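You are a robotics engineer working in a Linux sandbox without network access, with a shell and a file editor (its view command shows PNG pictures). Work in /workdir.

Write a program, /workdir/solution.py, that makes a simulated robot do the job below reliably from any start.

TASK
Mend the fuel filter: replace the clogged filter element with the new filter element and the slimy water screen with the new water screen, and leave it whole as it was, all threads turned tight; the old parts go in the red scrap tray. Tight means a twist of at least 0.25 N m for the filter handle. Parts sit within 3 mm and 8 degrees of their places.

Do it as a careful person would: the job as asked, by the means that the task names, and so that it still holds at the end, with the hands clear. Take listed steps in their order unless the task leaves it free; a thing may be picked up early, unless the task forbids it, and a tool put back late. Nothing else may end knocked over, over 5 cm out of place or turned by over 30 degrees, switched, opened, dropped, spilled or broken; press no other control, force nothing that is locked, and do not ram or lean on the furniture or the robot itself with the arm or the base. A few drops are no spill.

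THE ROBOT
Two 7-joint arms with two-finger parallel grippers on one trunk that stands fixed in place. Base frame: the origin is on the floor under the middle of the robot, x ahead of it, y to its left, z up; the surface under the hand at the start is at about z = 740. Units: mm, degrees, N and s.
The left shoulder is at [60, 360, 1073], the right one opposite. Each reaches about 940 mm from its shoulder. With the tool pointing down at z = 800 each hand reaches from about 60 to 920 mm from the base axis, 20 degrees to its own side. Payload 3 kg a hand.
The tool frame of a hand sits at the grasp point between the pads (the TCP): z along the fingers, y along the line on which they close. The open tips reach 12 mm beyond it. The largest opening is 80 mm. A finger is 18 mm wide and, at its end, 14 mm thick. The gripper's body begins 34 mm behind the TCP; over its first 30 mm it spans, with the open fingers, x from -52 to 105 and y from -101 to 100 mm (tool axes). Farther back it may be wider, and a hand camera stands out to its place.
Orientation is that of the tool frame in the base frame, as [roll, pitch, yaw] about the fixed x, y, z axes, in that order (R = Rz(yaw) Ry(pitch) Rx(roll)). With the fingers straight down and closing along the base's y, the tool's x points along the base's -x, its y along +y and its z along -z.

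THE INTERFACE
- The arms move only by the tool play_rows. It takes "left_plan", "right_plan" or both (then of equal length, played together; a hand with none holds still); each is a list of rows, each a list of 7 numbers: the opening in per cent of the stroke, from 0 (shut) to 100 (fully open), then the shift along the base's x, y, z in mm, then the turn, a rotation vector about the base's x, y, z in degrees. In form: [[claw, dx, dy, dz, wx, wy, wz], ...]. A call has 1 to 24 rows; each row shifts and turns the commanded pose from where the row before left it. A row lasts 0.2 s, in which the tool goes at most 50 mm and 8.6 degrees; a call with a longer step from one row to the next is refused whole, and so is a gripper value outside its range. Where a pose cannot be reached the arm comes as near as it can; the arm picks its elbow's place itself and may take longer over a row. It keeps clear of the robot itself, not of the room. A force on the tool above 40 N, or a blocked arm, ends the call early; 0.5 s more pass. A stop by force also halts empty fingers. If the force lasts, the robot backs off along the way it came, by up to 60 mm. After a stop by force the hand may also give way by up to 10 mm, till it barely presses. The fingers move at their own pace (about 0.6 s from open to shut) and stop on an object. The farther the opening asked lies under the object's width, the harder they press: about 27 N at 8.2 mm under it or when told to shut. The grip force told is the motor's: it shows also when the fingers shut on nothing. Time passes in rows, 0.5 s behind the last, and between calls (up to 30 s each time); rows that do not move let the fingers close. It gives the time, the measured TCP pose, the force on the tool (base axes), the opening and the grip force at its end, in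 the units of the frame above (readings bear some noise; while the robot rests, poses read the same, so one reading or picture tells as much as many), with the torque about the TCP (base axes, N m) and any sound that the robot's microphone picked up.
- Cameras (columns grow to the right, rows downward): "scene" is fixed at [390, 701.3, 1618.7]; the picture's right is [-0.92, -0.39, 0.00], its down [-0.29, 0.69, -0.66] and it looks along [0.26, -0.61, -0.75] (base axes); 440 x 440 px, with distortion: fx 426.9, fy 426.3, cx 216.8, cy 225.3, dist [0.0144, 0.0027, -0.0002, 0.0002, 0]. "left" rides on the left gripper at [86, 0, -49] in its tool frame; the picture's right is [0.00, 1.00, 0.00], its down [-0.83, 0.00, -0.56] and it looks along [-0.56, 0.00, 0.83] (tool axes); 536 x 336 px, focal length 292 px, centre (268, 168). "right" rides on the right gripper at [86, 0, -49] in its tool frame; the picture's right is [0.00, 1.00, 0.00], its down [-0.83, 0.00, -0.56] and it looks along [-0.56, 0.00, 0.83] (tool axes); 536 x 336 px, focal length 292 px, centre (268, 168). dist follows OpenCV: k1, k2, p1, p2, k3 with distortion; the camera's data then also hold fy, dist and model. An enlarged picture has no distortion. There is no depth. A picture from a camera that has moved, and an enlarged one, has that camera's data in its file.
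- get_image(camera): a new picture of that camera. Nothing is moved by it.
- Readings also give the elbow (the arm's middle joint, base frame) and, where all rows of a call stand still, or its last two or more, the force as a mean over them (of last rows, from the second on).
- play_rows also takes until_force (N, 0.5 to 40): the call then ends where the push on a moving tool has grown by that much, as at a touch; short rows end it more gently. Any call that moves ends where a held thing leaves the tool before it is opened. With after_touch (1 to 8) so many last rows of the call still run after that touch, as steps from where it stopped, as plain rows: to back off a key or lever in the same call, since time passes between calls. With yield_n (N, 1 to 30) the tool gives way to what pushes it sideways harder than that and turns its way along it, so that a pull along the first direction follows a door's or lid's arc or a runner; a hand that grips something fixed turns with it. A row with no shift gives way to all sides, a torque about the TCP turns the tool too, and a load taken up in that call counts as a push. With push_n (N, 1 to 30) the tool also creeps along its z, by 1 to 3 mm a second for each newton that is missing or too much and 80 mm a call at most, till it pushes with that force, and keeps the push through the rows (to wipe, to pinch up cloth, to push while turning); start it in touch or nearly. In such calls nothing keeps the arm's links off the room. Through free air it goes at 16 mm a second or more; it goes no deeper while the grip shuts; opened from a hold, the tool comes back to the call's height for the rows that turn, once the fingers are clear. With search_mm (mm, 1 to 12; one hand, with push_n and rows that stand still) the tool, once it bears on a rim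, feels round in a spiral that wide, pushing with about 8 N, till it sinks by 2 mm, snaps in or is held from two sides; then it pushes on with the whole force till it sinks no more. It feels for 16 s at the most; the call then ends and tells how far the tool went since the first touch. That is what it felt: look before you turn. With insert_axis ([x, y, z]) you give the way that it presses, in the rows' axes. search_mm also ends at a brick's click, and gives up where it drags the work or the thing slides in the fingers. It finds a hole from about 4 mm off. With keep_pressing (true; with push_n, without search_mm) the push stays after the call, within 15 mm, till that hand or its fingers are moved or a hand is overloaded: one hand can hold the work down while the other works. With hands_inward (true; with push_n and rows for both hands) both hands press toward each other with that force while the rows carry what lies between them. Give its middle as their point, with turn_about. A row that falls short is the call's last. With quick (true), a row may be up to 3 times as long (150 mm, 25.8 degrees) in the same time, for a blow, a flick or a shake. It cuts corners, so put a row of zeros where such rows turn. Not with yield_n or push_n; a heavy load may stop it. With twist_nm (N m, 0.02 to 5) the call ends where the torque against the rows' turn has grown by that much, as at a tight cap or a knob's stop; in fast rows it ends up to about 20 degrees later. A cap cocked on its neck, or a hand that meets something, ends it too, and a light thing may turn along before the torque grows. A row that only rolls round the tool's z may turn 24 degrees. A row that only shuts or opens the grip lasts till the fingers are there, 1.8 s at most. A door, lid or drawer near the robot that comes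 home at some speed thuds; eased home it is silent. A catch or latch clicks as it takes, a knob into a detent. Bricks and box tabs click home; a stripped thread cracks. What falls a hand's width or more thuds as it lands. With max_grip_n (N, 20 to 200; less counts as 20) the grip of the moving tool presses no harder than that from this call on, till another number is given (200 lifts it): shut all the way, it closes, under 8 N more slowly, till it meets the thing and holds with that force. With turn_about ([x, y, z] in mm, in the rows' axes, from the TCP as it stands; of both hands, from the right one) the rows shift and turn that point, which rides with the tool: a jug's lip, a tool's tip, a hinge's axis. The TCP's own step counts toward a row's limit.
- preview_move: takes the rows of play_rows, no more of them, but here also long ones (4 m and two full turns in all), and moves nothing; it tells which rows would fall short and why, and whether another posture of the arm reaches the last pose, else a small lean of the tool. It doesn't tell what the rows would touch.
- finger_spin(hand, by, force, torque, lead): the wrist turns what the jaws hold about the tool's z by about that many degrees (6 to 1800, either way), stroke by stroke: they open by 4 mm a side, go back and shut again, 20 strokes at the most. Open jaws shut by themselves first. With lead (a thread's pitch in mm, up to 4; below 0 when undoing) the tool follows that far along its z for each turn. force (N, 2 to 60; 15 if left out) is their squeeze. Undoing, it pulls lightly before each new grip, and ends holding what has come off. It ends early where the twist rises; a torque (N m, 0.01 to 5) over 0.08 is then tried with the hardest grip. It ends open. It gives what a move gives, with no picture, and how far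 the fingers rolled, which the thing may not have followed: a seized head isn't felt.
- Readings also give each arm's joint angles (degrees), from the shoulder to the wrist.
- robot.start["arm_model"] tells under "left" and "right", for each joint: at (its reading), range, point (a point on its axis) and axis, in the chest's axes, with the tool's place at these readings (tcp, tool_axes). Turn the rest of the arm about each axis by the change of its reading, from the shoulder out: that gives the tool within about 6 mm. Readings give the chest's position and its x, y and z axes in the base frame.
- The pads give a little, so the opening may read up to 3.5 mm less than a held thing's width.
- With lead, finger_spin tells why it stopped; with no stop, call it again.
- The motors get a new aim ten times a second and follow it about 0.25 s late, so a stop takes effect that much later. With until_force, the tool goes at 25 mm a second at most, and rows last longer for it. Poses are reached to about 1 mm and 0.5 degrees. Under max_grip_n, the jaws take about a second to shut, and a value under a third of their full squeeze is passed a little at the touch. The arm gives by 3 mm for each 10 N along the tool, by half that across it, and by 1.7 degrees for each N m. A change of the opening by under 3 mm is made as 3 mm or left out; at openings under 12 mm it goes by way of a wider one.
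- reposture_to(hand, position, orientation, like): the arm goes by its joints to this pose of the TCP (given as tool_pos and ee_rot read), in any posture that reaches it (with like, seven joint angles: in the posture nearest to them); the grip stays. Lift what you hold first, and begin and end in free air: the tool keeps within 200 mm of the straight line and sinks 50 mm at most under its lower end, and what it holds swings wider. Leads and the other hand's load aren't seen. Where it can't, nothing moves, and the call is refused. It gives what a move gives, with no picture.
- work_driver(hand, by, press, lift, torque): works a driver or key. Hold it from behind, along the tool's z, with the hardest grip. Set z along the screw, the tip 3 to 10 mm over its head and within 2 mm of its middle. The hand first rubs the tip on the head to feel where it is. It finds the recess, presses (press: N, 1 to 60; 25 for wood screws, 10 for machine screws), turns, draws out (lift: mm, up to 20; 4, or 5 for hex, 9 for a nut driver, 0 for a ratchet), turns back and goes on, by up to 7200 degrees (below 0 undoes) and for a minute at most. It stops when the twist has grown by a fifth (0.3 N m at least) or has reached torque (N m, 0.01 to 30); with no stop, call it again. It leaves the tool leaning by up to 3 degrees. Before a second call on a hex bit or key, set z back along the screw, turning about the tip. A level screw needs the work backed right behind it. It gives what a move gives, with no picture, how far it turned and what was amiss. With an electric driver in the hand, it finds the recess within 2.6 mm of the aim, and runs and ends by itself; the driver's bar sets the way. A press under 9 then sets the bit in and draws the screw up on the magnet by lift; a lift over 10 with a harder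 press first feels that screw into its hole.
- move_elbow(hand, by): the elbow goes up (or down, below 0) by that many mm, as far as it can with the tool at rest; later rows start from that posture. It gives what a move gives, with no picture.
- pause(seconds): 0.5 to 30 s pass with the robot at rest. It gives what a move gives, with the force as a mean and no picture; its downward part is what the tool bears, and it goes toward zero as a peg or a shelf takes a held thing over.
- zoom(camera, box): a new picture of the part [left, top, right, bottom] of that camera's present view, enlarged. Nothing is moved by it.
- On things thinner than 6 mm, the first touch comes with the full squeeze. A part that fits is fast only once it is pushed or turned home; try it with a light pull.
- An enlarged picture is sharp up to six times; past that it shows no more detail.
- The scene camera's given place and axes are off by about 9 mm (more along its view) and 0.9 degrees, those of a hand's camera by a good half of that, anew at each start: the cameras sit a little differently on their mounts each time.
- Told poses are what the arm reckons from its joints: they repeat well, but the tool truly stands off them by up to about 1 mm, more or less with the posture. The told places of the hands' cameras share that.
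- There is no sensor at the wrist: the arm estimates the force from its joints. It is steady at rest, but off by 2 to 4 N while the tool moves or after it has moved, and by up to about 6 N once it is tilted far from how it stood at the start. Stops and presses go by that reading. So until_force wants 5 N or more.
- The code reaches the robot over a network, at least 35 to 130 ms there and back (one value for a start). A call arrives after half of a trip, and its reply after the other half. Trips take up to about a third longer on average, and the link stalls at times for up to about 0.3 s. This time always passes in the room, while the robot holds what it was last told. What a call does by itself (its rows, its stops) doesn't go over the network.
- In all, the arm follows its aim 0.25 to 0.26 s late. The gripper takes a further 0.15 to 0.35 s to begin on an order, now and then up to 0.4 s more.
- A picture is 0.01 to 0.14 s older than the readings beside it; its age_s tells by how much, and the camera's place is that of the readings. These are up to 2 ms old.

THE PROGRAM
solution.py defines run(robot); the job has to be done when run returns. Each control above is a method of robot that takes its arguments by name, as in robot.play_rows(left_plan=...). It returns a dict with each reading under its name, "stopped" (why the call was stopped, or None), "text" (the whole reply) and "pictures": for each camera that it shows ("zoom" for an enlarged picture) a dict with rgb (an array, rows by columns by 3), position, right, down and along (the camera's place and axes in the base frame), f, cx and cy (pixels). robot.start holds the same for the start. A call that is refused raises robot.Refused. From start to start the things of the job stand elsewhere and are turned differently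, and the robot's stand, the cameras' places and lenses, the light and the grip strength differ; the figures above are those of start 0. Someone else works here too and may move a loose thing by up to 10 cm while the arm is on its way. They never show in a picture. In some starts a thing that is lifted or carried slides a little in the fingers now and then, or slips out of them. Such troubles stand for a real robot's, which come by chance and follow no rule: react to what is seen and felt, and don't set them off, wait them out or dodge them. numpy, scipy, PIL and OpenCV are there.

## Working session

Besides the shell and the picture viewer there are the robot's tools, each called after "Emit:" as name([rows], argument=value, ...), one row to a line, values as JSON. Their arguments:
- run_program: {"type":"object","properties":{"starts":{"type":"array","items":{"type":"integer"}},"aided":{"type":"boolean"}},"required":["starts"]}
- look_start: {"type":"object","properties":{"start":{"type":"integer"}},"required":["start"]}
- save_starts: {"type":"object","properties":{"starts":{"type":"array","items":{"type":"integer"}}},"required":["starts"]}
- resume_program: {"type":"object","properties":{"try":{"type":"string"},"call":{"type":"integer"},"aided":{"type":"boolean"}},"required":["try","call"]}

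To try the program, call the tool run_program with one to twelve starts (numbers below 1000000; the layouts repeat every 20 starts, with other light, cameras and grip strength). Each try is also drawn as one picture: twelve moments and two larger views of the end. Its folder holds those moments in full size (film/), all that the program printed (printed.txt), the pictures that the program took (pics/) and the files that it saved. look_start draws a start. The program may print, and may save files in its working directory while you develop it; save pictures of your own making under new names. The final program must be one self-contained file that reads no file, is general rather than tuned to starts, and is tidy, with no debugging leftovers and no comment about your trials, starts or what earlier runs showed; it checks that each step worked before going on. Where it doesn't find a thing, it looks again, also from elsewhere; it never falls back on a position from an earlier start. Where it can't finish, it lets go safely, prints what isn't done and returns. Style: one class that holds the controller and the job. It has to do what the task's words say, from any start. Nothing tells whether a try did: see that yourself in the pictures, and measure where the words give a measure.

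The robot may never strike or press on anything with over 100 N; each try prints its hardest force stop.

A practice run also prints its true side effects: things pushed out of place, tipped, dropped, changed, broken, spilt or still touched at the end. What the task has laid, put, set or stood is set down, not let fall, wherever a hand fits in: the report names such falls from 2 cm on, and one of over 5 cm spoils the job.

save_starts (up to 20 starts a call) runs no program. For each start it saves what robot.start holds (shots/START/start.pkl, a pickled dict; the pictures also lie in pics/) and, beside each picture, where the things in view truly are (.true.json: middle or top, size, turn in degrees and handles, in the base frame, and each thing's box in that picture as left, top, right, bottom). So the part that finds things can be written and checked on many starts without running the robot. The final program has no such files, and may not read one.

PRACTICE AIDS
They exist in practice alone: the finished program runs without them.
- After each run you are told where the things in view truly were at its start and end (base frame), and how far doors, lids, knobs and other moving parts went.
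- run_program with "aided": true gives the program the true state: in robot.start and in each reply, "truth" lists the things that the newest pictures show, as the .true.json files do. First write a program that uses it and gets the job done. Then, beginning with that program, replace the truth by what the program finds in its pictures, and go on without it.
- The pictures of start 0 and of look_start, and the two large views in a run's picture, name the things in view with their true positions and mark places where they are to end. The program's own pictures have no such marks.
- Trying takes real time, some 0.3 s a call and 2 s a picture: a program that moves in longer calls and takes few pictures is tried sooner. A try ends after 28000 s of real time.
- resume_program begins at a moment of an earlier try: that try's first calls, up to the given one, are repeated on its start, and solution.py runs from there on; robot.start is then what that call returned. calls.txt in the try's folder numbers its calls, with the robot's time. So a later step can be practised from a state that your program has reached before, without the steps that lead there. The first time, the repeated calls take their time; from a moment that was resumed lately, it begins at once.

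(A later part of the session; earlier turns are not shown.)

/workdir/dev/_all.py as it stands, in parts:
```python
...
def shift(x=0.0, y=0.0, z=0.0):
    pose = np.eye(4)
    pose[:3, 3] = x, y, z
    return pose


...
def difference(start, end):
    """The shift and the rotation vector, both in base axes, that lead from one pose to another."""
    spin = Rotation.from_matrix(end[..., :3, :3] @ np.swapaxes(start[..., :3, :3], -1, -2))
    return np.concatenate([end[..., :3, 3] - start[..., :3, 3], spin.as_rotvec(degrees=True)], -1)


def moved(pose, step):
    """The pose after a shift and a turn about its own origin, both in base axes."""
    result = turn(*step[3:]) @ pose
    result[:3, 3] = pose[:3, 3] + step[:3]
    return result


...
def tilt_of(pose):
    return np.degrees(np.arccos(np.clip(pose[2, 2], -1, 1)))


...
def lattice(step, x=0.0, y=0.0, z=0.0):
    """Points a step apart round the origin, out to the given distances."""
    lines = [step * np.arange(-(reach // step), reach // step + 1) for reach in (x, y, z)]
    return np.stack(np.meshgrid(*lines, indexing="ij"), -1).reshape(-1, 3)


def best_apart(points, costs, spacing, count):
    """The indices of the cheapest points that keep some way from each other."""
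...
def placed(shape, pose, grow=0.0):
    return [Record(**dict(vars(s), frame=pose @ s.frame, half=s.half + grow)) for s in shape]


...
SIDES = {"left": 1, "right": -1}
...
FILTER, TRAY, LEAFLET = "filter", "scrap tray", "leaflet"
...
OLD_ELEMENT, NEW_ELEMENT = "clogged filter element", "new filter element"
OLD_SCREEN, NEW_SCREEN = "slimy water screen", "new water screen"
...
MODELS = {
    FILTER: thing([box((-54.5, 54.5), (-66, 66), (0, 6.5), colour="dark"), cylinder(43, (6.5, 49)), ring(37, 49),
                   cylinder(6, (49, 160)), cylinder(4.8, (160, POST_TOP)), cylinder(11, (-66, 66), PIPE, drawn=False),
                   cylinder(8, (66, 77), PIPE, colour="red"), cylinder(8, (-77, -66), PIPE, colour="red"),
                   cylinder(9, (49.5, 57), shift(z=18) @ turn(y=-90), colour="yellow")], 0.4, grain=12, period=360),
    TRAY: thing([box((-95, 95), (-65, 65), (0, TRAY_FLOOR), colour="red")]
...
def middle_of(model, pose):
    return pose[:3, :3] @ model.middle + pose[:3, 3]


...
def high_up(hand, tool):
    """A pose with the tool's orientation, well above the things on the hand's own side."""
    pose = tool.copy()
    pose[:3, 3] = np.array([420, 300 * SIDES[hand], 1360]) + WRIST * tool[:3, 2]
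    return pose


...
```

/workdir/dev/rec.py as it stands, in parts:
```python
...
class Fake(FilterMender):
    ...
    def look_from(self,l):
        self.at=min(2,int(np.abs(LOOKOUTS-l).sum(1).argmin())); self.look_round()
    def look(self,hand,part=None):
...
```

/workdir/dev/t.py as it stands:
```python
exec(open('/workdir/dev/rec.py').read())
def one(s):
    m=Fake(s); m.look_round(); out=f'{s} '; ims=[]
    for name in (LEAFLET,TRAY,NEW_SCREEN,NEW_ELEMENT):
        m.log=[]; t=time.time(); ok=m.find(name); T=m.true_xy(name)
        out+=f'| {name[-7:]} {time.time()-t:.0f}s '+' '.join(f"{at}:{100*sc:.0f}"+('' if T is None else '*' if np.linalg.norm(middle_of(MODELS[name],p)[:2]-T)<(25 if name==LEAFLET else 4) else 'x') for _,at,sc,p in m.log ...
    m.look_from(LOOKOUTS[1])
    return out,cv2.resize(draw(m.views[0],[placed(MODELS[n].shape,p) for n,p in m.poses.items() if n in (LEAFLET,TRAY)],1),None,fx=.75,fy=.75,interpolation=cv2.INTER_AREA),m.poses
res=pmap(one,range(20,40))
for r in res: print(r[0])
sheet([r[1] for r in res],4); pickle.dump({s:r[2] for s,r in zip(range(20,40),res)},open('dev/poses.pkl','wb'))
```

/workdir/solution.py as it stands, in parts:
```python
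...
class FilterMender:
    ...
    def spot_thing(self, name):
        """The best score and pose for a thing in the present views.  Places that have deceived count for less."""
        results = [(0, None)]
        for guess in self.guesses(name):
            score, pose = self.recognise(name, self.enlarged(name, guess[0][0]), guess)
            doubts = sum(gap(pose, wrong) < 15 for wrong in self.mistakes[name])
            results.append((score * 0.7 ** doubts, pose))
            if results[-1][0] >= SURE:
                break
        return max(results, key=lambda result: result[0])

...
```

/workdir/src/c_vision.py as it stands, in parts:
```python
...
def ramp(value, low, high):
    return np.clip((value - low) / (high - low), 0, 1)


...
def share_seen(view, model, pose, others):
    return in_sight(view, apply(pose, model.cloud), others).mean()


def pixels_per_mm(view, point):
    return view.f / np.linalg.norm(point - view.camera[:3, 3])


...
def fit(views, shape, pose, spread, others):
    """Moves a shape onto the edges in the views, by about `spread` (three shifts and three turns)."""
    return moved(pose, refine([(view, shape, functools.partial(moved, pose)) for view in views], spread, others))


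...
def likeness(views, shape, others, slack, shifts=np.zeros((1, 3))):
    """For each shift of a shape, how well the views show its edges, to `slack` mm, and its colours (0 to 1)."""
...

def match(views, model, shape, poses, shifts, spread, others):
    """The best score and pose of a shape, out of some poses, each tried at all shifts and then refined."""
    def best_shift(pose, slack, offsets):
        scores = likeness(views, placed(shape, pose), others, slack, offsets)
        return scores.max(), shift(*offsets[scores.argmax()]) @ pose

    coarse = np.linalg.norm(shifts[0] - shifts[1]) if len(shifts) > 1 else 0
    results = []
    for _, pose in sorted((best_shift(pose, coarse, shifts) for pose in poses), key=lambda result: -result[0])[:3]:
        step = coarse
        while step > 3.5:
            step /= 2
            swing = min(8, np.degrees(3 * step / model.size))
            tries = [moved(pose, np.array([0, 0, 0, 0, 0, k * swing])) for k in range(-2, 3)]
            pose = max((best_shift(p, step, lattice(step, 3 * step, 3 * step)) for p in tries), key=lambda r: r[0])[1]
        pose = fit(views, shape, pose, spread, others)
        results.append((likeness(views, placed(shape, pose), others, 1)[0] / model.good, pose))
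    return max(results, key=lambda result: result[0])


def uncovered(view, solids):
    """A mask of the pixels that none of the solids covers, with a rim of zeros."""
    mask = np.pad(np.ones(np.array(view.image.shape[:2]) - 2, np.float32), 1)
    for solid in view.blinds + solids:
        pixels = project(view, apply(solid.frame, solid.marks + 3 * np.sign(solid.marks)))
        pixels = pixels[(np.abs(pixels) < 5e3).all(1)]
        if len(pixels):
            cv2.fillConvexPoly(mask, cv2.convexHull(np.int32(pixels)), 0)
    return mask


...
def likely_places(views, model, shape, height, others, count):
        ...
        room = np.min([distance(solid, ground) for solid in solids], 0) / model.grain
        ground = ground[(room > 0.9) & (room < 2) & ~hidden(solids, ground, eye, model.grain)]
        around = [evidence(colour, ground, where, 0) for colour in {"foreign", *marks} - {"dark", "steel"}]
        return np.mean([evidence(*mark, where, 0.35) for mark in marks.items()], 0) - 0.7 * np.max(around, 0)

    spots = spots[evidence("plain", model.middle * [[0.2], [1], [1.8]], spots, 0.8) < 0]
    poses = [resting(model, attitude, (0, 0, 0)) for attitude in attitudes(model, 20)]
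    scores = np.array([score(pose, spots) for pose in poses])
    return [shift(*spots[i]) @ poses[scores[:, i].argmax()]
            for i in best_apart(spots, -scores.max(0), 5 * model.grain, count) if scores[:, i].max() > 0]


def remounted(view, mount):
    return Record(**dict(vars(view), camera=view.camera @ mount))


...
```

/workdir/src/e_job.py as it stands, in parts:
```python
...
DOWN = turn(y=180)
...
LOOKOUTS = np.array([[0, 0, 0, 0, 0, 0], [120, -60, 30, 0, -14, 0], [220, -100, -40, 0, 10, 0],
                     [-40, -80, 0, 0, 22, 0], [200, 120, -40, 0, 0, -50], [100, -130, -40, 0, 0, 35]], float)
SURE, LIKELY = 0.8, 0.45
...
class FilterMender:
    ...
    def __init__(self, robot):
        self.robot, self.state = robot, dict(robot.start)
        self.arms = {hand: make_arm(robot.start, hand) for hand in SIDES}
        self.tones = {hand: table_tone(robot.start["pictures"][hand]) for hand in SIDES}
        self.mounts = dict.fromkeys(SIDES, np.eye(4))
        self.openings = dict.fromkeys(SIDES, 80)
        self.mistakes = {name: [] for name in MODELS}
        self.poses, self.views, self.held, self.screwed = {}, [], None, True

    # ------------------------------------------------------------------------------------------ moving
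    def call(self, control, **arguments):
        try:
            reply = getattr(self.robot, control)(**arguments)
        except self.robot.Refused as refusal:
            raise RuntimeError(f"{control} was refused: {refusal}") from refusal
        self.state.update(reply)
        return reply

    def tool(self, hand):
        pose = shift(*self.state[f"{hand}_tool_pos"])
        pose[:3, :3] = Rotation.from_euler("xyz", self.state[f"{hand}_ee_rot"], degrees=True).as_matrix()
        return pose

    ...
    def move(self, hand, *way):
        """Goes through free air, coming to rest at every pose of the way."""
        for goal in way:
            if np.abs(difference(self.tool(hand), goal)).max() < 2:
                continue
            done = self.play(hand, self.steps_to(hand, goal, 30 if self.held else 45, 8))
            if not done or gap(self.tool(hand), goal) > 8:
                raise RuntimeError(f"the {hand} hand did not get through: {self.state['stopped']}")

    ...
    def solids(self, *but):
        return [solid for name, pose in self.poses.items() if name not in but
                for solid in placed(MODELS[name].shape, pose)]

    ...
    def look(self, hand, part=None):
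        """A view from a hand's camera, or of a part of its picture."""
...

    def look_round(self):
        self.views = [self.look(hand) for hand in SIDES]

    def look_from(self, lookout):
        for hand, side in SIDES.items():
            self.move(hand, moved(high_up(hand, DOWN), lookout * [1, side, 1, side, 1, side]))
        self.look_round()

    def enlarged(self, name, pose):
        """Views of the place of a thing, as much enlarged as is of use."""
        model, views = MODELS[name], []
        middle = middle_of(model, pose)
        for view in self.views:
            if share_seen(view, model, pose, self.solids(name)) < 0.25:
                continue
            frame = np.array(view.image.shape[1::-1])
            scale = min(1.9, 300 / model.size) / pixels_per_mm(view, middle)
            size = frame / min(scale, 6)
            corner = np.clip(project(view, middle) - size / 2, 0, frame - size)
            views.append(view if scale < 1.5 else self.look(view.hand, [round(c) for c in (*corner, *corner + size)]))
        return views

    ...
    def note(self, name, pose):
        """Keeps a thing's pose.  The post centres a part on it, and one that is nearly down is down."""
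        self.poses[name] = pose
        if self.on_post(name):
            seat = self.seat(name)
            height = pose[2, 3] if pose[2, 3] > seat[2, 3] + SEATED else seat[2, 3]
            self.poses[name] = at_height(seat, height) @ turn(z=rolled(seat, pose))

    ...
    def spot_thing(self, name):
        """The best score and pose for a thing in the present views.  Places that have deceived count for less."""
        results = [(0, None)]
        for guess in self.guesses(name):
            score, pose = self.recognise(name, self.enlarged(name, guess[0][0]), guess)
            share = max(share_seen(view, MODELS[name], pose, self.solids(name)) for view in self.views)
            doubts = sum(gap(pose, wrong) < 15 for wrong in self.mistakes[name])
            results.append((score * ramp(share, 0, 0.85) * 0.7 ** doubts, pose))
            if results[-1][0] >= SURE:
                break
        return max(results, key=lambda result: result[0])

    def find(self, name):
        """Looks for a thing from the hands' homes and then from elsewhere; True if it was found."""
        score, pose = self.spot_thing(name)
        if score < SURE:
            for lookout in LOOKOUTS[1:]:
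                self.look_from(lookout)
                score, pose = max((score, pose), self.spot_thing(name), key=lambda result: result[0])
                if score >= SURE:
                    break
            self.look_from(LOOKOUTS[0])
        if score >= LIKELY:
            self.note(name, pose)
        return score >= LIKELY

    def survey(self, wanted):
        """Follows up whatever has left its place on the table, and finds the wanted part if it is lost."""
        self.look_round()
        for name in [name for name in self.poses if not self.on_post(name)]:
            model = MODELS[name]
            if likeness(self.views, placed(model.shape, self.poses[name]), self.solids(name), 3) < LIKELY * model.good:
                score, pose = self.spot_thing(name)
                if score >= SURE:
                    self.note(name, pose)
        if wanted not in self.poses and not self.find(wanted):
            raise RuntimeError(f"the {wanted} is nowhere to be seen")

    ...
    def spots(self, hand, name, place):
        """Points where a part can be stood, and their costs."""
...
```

View /workdir/dev/m.png

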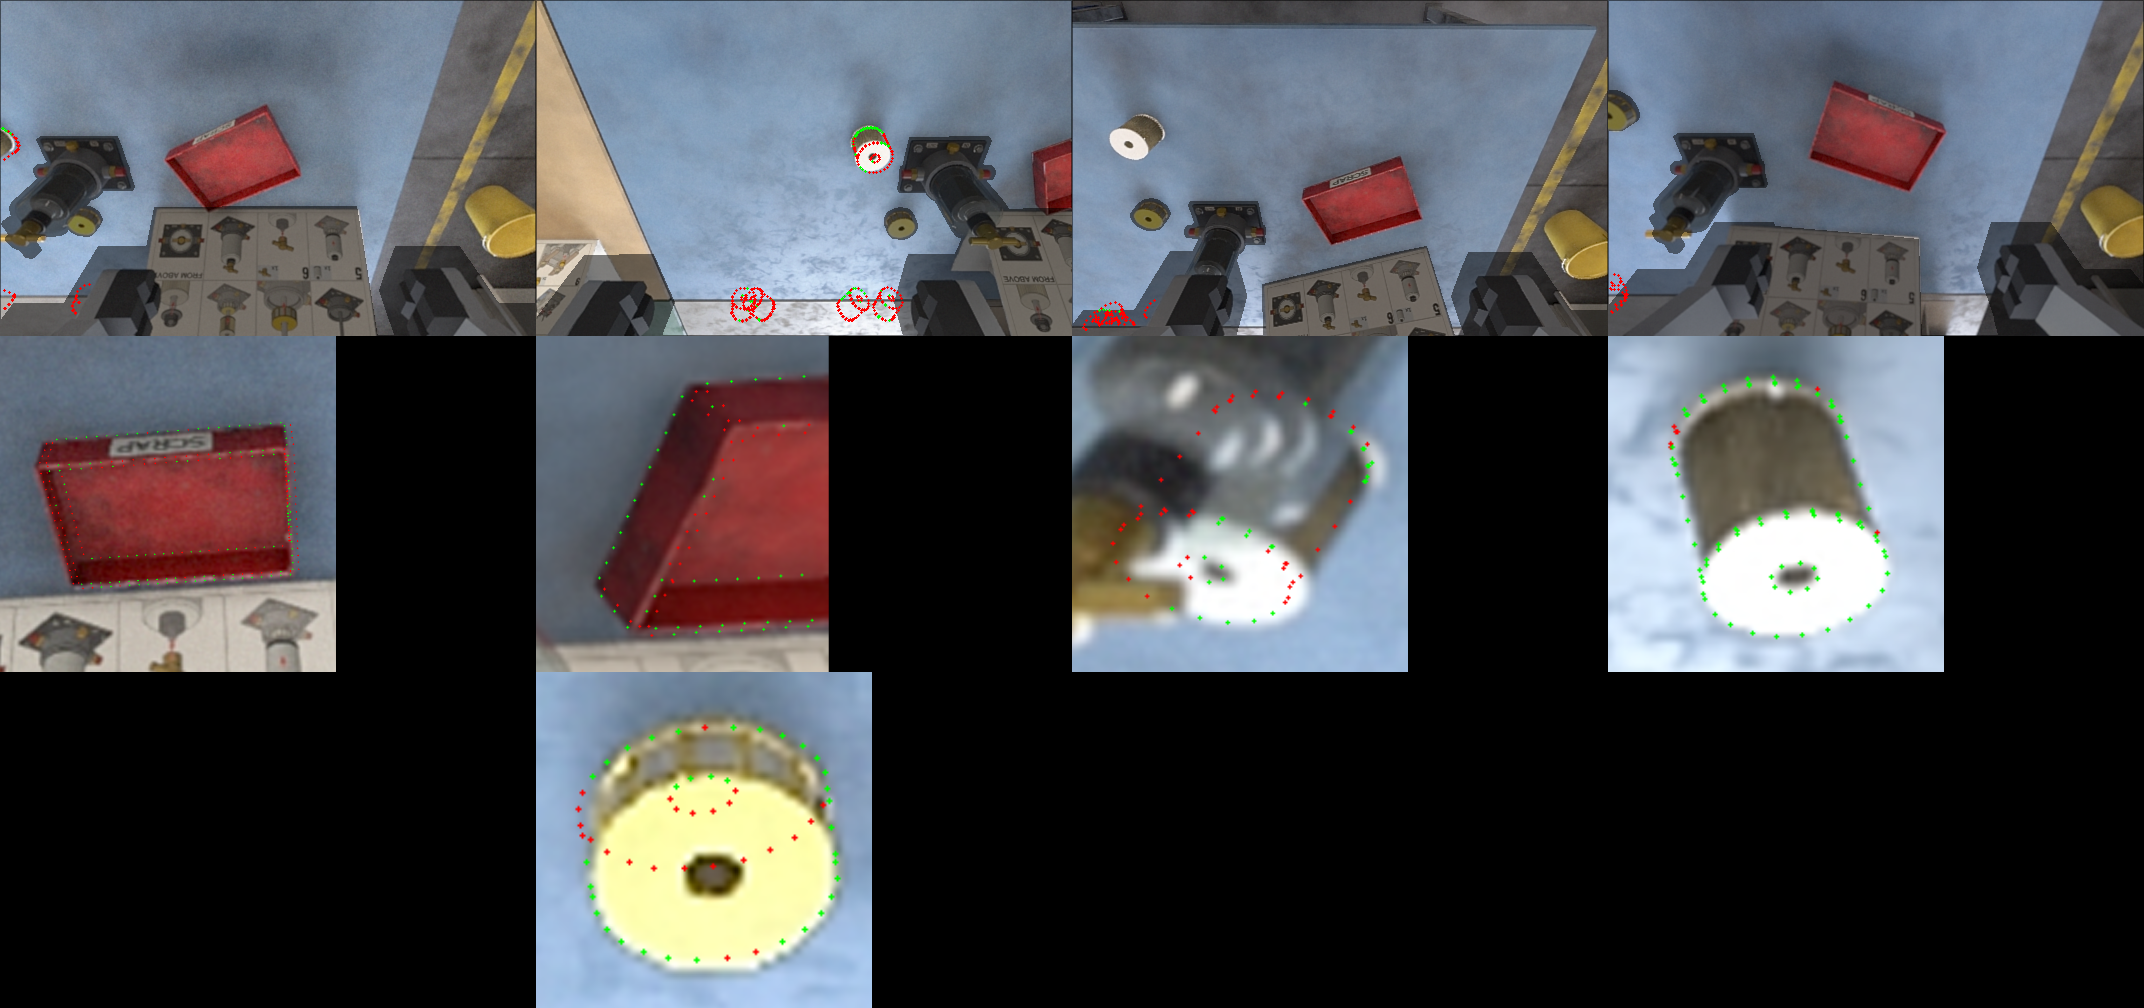

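```bash
cd /workdir && python - <<'EOF'
s=open('/workdir/src/c_vision.py').read()
a=s.index("def match("); b=s.index("def uncovered(")
s=s[:a]+'''def best_shift(views, shape, poses, others, slack, shifts):
    """The best likeness and pose out of some poses, each tried at all the shifts."""
    scores = np.array([likeness(views, placed(shape, pose), others, slack, shifts) for pose in poses])
    which, where = np.unravel_index(scores.argmax(), scores.shape)
    return scores.max(), shift(*shifts[where]) @ poses[which]


def match(views, model, shape, poses, shifts, spread, others):
    """The best score (about 1 for a right fit) and pose of a shape, out of some poses and shifts, refined."""
    coarse = np.linalg.norm(shifts[0] - shifts[1]) if len(shifts) > 1 else 0
    starts = {}
    for pose in poses:
        starts.setdefault(round(tilt_of(pose) / 30), []).append(best_shift(views, shape, [pose], others, coarse, shifts))
    results = []
    for _, pose in itertools.chain(*(sorted(group, key=score_of)[-2:] for group in starts.values())):
        step = coarse
        while step > 3.5:
            step /= 2
            swing = min(6, np.degrees(3 * step / model.size))
            tries = [moved(pose, np.array([0, 0, 0, 0, 0, k * swing])) for k in range(-3, 4)]
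            pose = best_shift(views, shape, tries, others, step / 2, lattice(step / 2, 3 * step, 3 * step))[1]
        pose = fit(views, shape, pose, spread, others)
        results.append((likeness(views, placed(shape, pose), others, 1)[0] / model.good, pose))
    return max(results, key=score_of)


def score_of(result):
    return result[0]


'''+s[b:]
a=s.index("    return [shift(*spots[i]) @ poses[scores[:, i].argmax()]"); b=s.index("def remounted(")
s=s[:a]+'''    nearby, results = lattice(model.grain / 2, model.grain, model.grain), []
    for index in best_apart(spots, np.where(scores.max(0) > 0, -scores.max(0), np.inf), 3 * model.grain, 40):
        tries = [shift(*spots[index]) @ poses[k] for k in np.argsort(-scores[:, index])[:3]]
        edges, pose = best_shift(views, shape, tries, others, model.grain / 2, nearby)
        results.append((edges * (scores[:, index].max() + 0.2) * seen_enough(views, model, pose, others), pose))
    places = np.array([middle_of(model, pose) for _, pose in results])
    return [results[i][1] for i in best_apart(places, [-score for score, _ in results], 3 * model.grain, count)]


'''+s[b:]
s=s.replace('''def pixels_per_mm(''','''def seen_enough(views, model, pose, others):
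    """1 if a view shows nearly all of a thing, else less."""
    return ramp(max(share_seen(view, model, pose, others) for view in views), 0, 0.85)


def pixels_per_mm(''')
open('/workdir/src/c_vision.py','w').write(s)
s=open('/workdir/src/e_job.py').read()
s=s.replace('''            share = max(share_seen(view, MODELS[name], pose, self.solids(name)) for view in self.views)
''','''            score *= seen_enough(self.views, MODELS[name], pose, self.solids(name))
''').replace("score * ramp(share, 0, 0.85) * 0.7","score * 0.7").replace("key=lambda result: result[0]","key=score_of")
a=s.index("    def find(self"); b=s.index("    def survey(")
s=s[:a]+'''    def find(self, name, lookouts=LOOKOUTS):
        """Looks for a thing from one place after another; True if it was found."""
        score, pose = 0, None
        for lookout in lookouts:
            self.look_from(lookout)
            score, pose = max((score, pose), self.spot_thing(name), key=score_of)
            if score >= SURE:
                break
        self.look_from(LOOKOUTS[0])
        if score >= LIKELY:
            self.note(name, pose)
        return score >= LIKELY

'''+s[b:]
a=s.index("    def look_round("); b=s.index("    def enlarged(")
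s=s[:a]+'''    def look_from(self, lookout):
        """Takes both hands to a lookout, and pictures there unless the robot has not stirred since the last."""
        for hand, side in SIDES.items():
            self.move(hand, moved(high_up(hand, DOWN), lookout * [1, side, 1, side, 1, side]))
        if self.stirred:
            self.views, self.stirred = [self.look(hand) for hand in SIDES], False

'''+s[b:]
s=s.replace("        self.look_round()\n        for name in (LEAFLET, TRAY, NEW_SCREEN, NEW_ELEMENT):\n            if name not in self.poses and not self.find(name) and name != LEAFLET:","        if LEAFLET not in self.poses:\n            self.find(LEAFLET, LOOKOUTS[1:])\n        for name in (TRAY, NEW_SCREEN, NEW_ELEMENT):\n            if name not in self.poses and not self.find(name):")
s=s.replace("self.look_round()","self.look_from(LOOKOUTS[0])")
s=s.replace("        self.state.update(reply)\n","        self.state.update(reply)\n        self.stirred |= control in (\"play_rows\", \"reposture_to\")\n")
s=s.replace("self.poses, self.views, self.held, self.screwed = {}, [], None, True\n","self.poses, self.views, self.held = {}, [], None\n        self.stirred = self.screwed = True\n")
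s=s.replace("            if np.abs(difference(self.tool(hand), goal)).max() < 2:\n","            if np.abs(difference(self.tool(hand), goal)).max() < 2.5:\n")
open('/workdir/src/e_job.py','w').write(s)
s=open('/workdir/dev/rec.py').read()
s=s.replace("self.at=min(2,int(np.abs(LOOKOUTS-l).sum(1).argmin())); self.look_round()","self.at=min(2,int(np.abs(LOOKOUTS-l).sum(1).argmin())); self.views=[self.look(h) for h in SIDES]")
open('/workdir/dev/rec.py','w').write(s)
s=open('/workdir/dev/t.py').read()
s=s.replace("m.look_round(); ","").replace("ok=m.find(name)","ok=m.find(name,LOOKOUTS[int(name==LEAFLET):3])").replace("else 4)","else 6)")
open('/workdir/dev/tfind.py','w').write(s)
EOF
export OMP_NUM_THREADS=1 OPENBLAS_NUM_THREADS=1; time python dev/tfind.py
```

```text
20 | leaflet 4s 1:116* | ap tray 4s 0:107* |  screen 3s 0:106* | element 11s 0:85* 
21 | leaflet 3s 1:100* | ap tray 5s 0:91x |  screen 3s 0:99* | element 7s 0:109* 
22 | leaflet 9s 1:30x 1:29x 1:38x 1:67x 2:93* | ap tray 5s 0:106* |  screen 2s 0:98* | element 10s 0:106* 
23 | leaflet 3s 1:101* | ap tray 3s 0:115* |  screen 2s 0:102* | element 6s 0:113* 
24 | leaflet 8s 1:44x 1:43x 1:34x 1:30x 2:88* | ap tray 5s 0:111* |  screen 1s 0:98* | element 7s 0:93* 
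25 | leaflet 5s 1:96* | ap tray 3s 0:111* |  screen 4s 0:60* 1:119* | element 9s 0:102* 
26 | leaflet 16s 1:58x 1:29x 1:33x 1:56x 2:46x 2:40x 2:30x | ap tray 2s 0:110* |  screen 2s 0:85* | element 9s 0:120* 
27 | leaflet 7s 1:30x 1:30x 1:86* | ap tray 4s 0:109* |  screen 1s 0:85* | element 7s 0:118* 
28 | leaflet 5s 1:44x 1:96* | ap tray 3s 0:100* |  screen 2s 0:114* | element 7s 0:98* 
29 | leaflet 17s 1:40x 1:62x 1:26x 1:64x 2:52x 2:39x 2:31x | ap tray 5s 0:101* |  screen 3s 0:111* | element 9s 0:117* 
30 | leaflet 16s 1:32x 1:33x 1:30x 1:47x 2:49x 2:37x 2:78x | ap tray 2s 0:80* |  screen 1s 0:98* | element 7s 0:121* 
31 | leaflet 4s 1:111* | ap tray 3s 0:104* |  screen 5s 0:39* 0:45* 1:84* | element 7s 0:84* 
32 | leaflet 3s 1:100* | ap tray 2s 0:111* |  screen 2s 0:94* | element 5s 0:120* 
33 | leaflet 14s 1:40x 1:24x 1:40x 1:31x 2:25x 2:50x 2:47x | ap tray 2s 0:103* |  screen 4s 0:65* 0:90x | element 6s 0:98* 
34 | leaflet 3s 1:113* | ap tray 2s 0:123* |  screen 2s 0:98* | element 7s 0:114* 
35 | leaflet 3s 1:91* | ap tray 3s 0:107* |  screen 2s 0:88* | element 8s 0:99* 
36 | leaflet 3s 1:91* | ap tray 3s 0:110* |  screen 5s 0:59* 0:58x 0:57* 1:94* | element 11s 0:102* 
37 | leaflet 9s 1:67 1:63 1:115 | ap tray 7s 0:98* |  screen 12s 0:50* 1:69* 1:71* 1:6x 2:92* | element 9s 0:101* 
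38 | leaflet 5s 1:105* | ap tray 6s 0:84* |  screen 2s 0:106* | element 8s 0:115* 
39 | leaflet 4s 1:108* | ap tray 2s 0:108* |  screen 2s 0:98* | element 6s 0:99* 
real	3m40.296s
user	7m1.538s
sys	0m2.190s
```

```bash
cd /workdir && ls && wc -l src/*.py && cat src/a_geometry.py src/b_models.py
```

```text
dev
pics
runs
shots
solution.py
src
start0
  213 src/a_geometry.py
  120 src/b_models.py
  299 src/c_vision.py
  118 src/d_arms.py
  678 src/e_job.py
 1428 total
"""Mends the fuel filter: a new water screen and a new element go in, the old ones go to the scrap tray.

Every thing is a small model of boxes and cylinders.  The models are fitted to the edges in the hand
cameras' pictures, and the same models keep the planned moves clear of the things.  Units are mm,
degrees and N; a pose is a 4 x 4 matrix.
"""
import contextlib
import functools
import itertools
from types import SimpleNamespace as Record

import cv2
import numpy as np
from scipy.ndimage import map_coordinates
from scipy.spatial.transform import Rotation


# ---------------------------------------------------------------------------------------------- poses

def shift(x=0.0, y=0.0, z=0.0):
    pose = np.eye(4)
    pose[:3, 3] = x, y, z
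    return pose


def motion(step):
    """The pose of a six-vector: a shift and a rotation vector."""
    pose = shift(*step[:3])
    pose[:3, :3] = cv2.Rodrigues(np.radians(np.array(step[3:], float)))[0]
    return pose


def turn(x=0.0, y=0.0, z=0.0):
    return motion([0, 0, 0, x, y, z])


def apply(pose, points):
    return points @ np.swapaxes(pose[..., :3, :3], -1, -2) + pose[..., None, :3, 3]


def inverse(pose):
    return np.linalg.inv(pose)


def difference(start, end):
    """The shift and the rotation vector, both in base axes, that lead from one pose to another."""
    spin = Rotation.from_matrix(end[..., :3, :3] @ np.swapaxes(start[..., :3, :3], -1, -2))
    return np.concatenate([end[..., :3, 3] - start[..., :3, 3], spin.as_rotvec(degrees=True)], -1)


def moved(pose, step):
    """The pose after a shift and a turn about its own origin, both in base axes."""
    result = turn(*step[3:]) @ pose
    result[:3, 3] = pose[:3, 3] + step[:3]
    return result


def at_height(pose, z):
    return shift(z=z - pose[2, 3]) @ pose


def between(start, end, mm, degrees):
    """Poses along the straight way from start to end, no farther apart than given."""
    step = difference(start, end)
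    count = int(np.ceil(max(np.linalg.norm(step[:3]) / mm, np.linalg.norm(step[3:]) / degrees, 1e-3)))
    return [moved(start, step * (i + 1) / count) for i in range(count)]


def along(way, mm, degrees):
    """Poses from a way's first to its last, no farther apart than given."""
    return np.array([way[0]] + [pose for leg in itertools.pairwise(way) for pose in between(*leg, mm, degrees)])


def gap(first, second):
    return np.linalg.norm(first[:3, 3] - second[:3, 3])


def tilt_of(pose):
    return np.degrees(np.arccos(np.clip(pose[2, 2], -1, 1)))


def rolled(start, end):
    """How far a pose is turned about the z axis of another, between -90 and 270 degrees."""
    x, y, _ = start[:3, :3].T @ end[:3, 0]
    return (np.degrees(np.arctan2(y, x)) + 90) % 360 - 90


def lattice(step, x=0.0, y=0.0, z=0.0):
    """Points a step apart round the origin, out to the given distances."""
    lines = [step * np.arange(-(reach // step), reach // step + 1) for reach in (x, y, z)]
    return np.stack(np.meshgrid(*lines, indexing="ij"), -1).reshape(-1, 3)


def best_apart(points, costs, spacing, count):
    """The indices of the cheapest points that keep some way from each other."""
    chosen, costs = [], np.array(costs, float)
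    while len(chosen) < count and np.isfinite(costs).any():
        chosen.append(np.argmin(costs))
        costs[np.linalg.norm(points - points[chosen[-1]], axis=1) < spacing] = np.inf
    return chosen


# --------------------------------------------------------------------------------------------- solids

def box(x, y, z, frame=np.eye(4), colour=None, drawn=True, opaque=True, rounded=False):
    """A solid between three pairs of bounds.  Its edges are looked for in pictures if it is `drawn`."""
    low, high = np.transpose([x, y, z]).astype(float)
    solid = Record(frame=np.eye(4), half=(high - low) / 2, rounded=rounded, colour=colour, drawn=drawn, opaque=opaque)
    solid.marks = skin([solid], solid.half.max() / 2.5)
    solid.frame = frame @ shift(*(low + high) / 2)
    return solid


def cylinder(radius, z, frame=np.eye(4), **looks):
    return box((-radius, radius), (-radius, radius), z, frame, rounded=True, **looks)


def ring(radius, z):
    return cylinder(radius, (z, z))


def placed(shape, pose, grow=0.0):
    return [Record(**dict(vars(s), frame=pose @ s.frame, half=s.half + grow)) for s in shape]


def distance(solid, points):
    """Signed distance of points from a solid."""
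    local = np.abs((points - solid.frame[:3, 3]) @ solid.frame[:3, :3])
    if solid.rounded:
        out = np.stack([np.hypot(local[..., 0], local[..., 1]), local[..., 2]], -1) - solid.half[1:]
    else:
        out = local - solid.half
    return np.linalg.norm(np.maximum(out, 0), axis=-1) + np.minimum(out.max(-1), 0)


def skin(shape, step):
    """Points on the surface of a shape, about a step apart."""
    clouds = []
    for solid in shape:
        x, y, z = (np.linspace(-h, h, int(2 * h / step) + 2) for h in solid.half)
        if solid.rounded:
            angles = np.linspace(0, 2 * np.pi, int(2 * np.pi * x[-1] / step) + 6, endpoint=False)
            circle = np.c_[np.cos(angles), np.sin(angles)]
            levels = [(x[-1], level) for level in z] + list(itertools.product(x[:-1][x[:-1] >= 0], z[[0, -1]]))
            points = np.vstack([np.c_[circle * r, np.full(len(circle), level)] for r, level in levels])
        else:
            points = np.stack(np.meshgrid(x, y, z), -1).reshape(-1, 3)
            points = points[np.isclose(np.abs(points), solid.half).any(1)]
        clouds.append(apply(solid.frame, points))
    return np.vstack(clouds)


def collides(cloud, poses, solids):
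    """For each pose, whether it brings a point of the cloud into one of the solids."""
    points = apply(np.asarray(poses), cloud)
    low, high = points.min(1), points.max(1)
    hit = np.zeros(len(points), bool)
    for solid in solids:
        middle, reach = solid.frame[:3, 3], np.abs(solid.frame[:3, :3]) @ solid.half
        near = np.flatnonzero(~hit & (low < middle + reach).all(1) & (high > middle - reach).all(1))
        which, point = np.nonzero(np.abs(points[near, :, 2] - middle[2]) < reach[2])
        hit[near[which[distance(solid, points[near[which], point]) < 0]]] = True
    return hit


def hidden(shape, points, eye, grow=-0.3):
    """Which points cannot be seen from the eye because the shape is in the way."""
    result = np.zeros(len(points), bool)
    for solid in shape:
        half = solid.half + grow
        if not solid.opaque or half.min() <= 0:
            continue
        start = (points - solid.frame[:3, 3]) @ solid.frame[:3, :3]
        way = (eye - points) @ solid.frame[:3, :3] + 1e-9
        ends = np.sort([(-half - start) / way, (half - start) / way], 0)
        enter, leave = np.maximum(ends[0].max(1), 0), np.minimum(ends[1].min(1), 1)
        if solid.rounded:
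            speed = (way[:, :2] ** 2).sum(1)
            middle = -(start[:, :2] * way[:, :2]).sum(1) / speed
            width = np.sqrt(np.maximum(middle ** 2 - ((start[:, :2] ** 2).sum(1) - half[0] ** 2) / speed, 0))
            enter, leave = np.maximum(enter, middle - width), np.minimum(leave, middle + width)
        result |= enter < leave
    return result


def outline(shape, eye, step):
    """Points on the rims, corners and flanks of a shape that the eye sees, and the lines' directions."""
    points, ways = [], []
    for solid in shape:
        if not solid.drawn:
            continue
        half, lines, local = solid.half, [], []
        if solid.rounded:
            angles = np.linspace(0, 2 * np.pi, int(2 * np.pi * half[0] / step) + 4, endpoint=False)
            circle = np.c_[np.cos(angles), np.sin(angles), 0 * angles]
            local += [(circle * half + [0, 0, z], circle[:, [1, 0, 2]] * [-1, 1, 0]) for z in {-half[2], half[2]}]
            x, y, _ = (eye - solid.frame[:3, 3]) @ solid.frame[:3, :3]
            if np.hypot(x, y) > half[0]:
                flanks = np.arctan2(y, x) + np.array([-1, 1]) * np.arccos(half[0] / np.hypot(x, y))
                lines = [(half * [np.cos(a), np.sin(a), 0], 2) for a in flanks]
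        else:
            lines = [(half * np.roll([0, a, b], axis), axis) for axis in range(3) for a in (-1, 1) for b in (-1, 1)]
        for middle, axis in lines:
            count = int(2 * half[axis] / step)
            way = np.tile(np.eye(3)[axis], (count, 1))
            local.append((middle + way * (np.arange(count)[:, None] - (count - 1) / 2) * step, way))
        points += [apply(solid.frame, p) for p, _ in local]
        ways += [w @ solid.frame[:3, :3].T for _, w in local]
    points, ways = np.vstack(points), np.vstack(ways)
    seen = ~hidden(shape, points, eye)
    return points[seen], ways[seen]


# --------------------------------------------------------------------------------------------- models

SIDES = {"left": 1, "right": -1}
TABLE_HEIGHT = 740.0
POST_TOP = 174.0
TRAY_FLOOR = 4.0
PITCH = 1.5
THREAD_LENGTH = 6.5
ALL_ROUND = range(0, 360, 15)
SPARE_LEANS = (0, 20, -20, 35, -35, 45, -45, 60, -60, 120, -120, 135, -135, 150, -150)

FILTER, TRAY, LEAFLET = "filter", "scrap tray", "leaflet"
HANDLE, COVER, SPRING = "filter handle", "filter cover", "spring plate"
OLD_ELEMENT, NEW_ELEMENT = "clogged filter element", "new filter element"
OLD_SCREEN, NEW_SCREEN = "slimy water screen", "new water screen"
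POST, ASIDE = "post", "table"


def grips(level, width, leans, azimuths=ALL_ROUND):
    """Ways to pinch a part at a level of its axis, the best first.  A positive lean raises the camera."""
    return [Record(level=level, width=width, lean=lean, azimuths=azimuths) for lean in leans]


def thing(shape, good, grain=8, tilts=(0,), period=0, seat=None, usual=(), spare=(), seat_lean=None):
    """A model with its origin under its middle.

    It is sought in steps of `grain`, and a right fit reaches a likeness of about `good`.  It can rest at the
    `tilts` and looks the same after a turn by `period` (0 if it is round).  On the post it sits at `seat`,
    where the hand may have to lean by `seat_lean`.
    """
    cloud = skin(shape, grain)
    return Record(shape=shape, cloud=cloud, middle=np.array([0, 0, cloud[:, 2].max() / 2]), grain=grain,
                  size=np.linalg.norm(np.ptp(cloud, axis=0)), good=good, tilts=tilts, period=period, seat=seat,
                  usual=list(usual), spare=list(spare), seat_lean=seat_lean)


def element(cap, paper):
    shape = [cylinder(28, (0, 2), colour=cap), cylinder(27.5, (2, 54), colour=paper),
             cylinder(28, (54, 56), colour=cap), ring(7, 0), ring(7, 56)]
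    return thing(shape, 0.6, tilts=(0, 90), seat=66, usual=grips(46, 55, (50, 55, 60)),
                 spare=grips(46, 55, SPARE_LEANS[:7]))


def screen(colour, leans):
    shape = [cylinder(27, (0, 24), colour=colour), ring(7, 0), ring(7, 24)]
    return thing(shape, 0.55, tilts=(0, 90), seat=42, usual=grips(21, 53, leans), seat_lean=70,
                 spare=grips(18, 53, SPARE_LEANS[:9]))


PIPE = shift(z=24) @ turn(x=90)
MODELS = {
    FILTER: thing([box((-54.5, 54.5), (-66, 66), (0, 6.5), colour="dark"), cylinder(43, (6.5, 49)), ring(37, 49),
                   cylinder(6, (49, 160)), cylinder(4.8, (160, POST_TOP)), cylinder(11, (-66, 66), PIPE, drawn=False),
                   cylinder(8, (66, 77), PIPE, colour="red"), cylinder(8, (-77, -66), PIPE, colour="red"),
                   cylinder(9, (49.5, 57), shift(z=18) @ turn(y=-90), colour="yellow")], 0.4, grain=12, period=360),
    TRAY: thing([box((-95, 95), (-65, 65), (0, TRAY_FLOOR), colour="red")]
                + [box((-100, 100), y, (0, 35), colour="red") for y in ((-70, -65), (65, 70))]
                + [box(x, (-70, 70), (0, 35), colour="red") for x in ((-100, -95), (95, 100))], 0.45, grain=20, period=180),
    LEAFLET: thing([box((0, 3), (-210, 210), (0, 297), shift(x=-96) @ turn(y=27), colour="foreign"),
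                    box((-20, 96), (-210, 210), (0, 140), drawn=False)], 0.75, grain=30, period=360),
    HANDLE: thing([cylinder(11, (0, 28), colour="yellow"),
                   cylinder(5.5, (-30, 30), shift(z=22.5) @ turn(y=90), colour="yellow")],
                  0.55, grain=6, tilts=(0, 90, 180), period=180, seat=161, usual=grips(18, 22, (0,), (0, 180)),
                  spare=grips(22.5, 60, SPARE_LEANS, (90, 270))),
    COVER: thing([cylinder(36, (0, 7.5), colour="dark", opaque=False), cylinder(36, (7.5, 101.5), opaque=False),
                  cylinder(16, (102.5, 118.5), colour="dark")],
                 0.45, tilts=(0, 90, 180), seat=42, usual=grips(117.5, 32, (0,)) + grips(118.5, 32, (-10, 10)),
                 spare=grips(119.5, 32, SPARE_LEANS[1:9]) + grips(10, 71, SPARE_LEANS[9:])),
    SPRING: thing([cylinder(20, (0, 3), colour="steel"), cylinder(12, (3, 18), colour="steel")],
                  0.45, grain=6, tilts=(0, 116, 180), seat=122, usual=grips(20, 25, (0, -10, 10)),
                  spare=grips(19, 25, SPARE_LEANS[1:9]) + grips(1.5, 40, SPARE_LEANS)),
    OLD_ELEMENT: element("dark", "dark"),
    NEW_ELEMENT: element("white", "foreign"),
    OLD_SCREEN: screen("dark", (25, 30)),
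    NEW_SCREEN: screen("yellow", (50, 45)),
}
WRIST = 207.0
LENS = shift(86, 0, -49) @ turn(y=-34)
HAND_BODY = [box((-22, 22), (-102, 102), (-45, -34)), box((-32, 32), (-102, 102), (-100, -45)),
             box((-52, -32), (-15, 15), (-85, -45)), box((32, 92), (-8, 8), (-95, -68)),
             box((-12, 12), (-12, 12), (-30, -6), LENS), cylinder(48, (-WRIST, -100))]
PAD_FACES = [box((8.9, 9), y, (-6, 9.1), colour="dark") for y in ((-49.3, -40), (40, 49.3))]


def fingers(opening):
    return [box((-x, x), (opening / 2, opening / 2 + thickness), z, turn(z=side))
            for x, thickness, z in ((9, 14, (-8, 12)), (10.5, 26, (-34, -8))) for side in (0, 180)]


@functools.cache
def hand_cloud(opening):
    return np.vstack([skin(HAND_BODY, 10), skin(fingers(opening), 6)])


def opening_for(grip):
    return min(80, grip.width + 22)


def middle_of(model, pose):
    return pose[:3, :3] @ model.middle + pose[:3, 3]


def resting(model, attitude, spot):
    """The pose of a thing that is turned as given, with its middle over the spot and its foot on it."""
    x, y, _ = middle_of(model, attitude)
    return shift(*spot) @ shift(-x, -y, -apply(attitude, model.cloud)[:, 2].min()) @ attitude


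def nearest_alike(model, pose, other):
    """Of the poses in which a thing looks as it does in `pose`, the one that is turned most like the other."""
    angle = rolled(pose, other)
    return pose @ turn(z=model.period * round(angle / model.period) if model.period else angle)


def attitudes(model, step, tilts=None):
    """The ways in which a thing can rest, a step apart in their heading."""
    return [turn(z=heading) @ turn(x=tilt) for tilt in tilts or model.tilts
            for heading in range(0, 360 if tilt % 180 else model.period or 1, step)]
```

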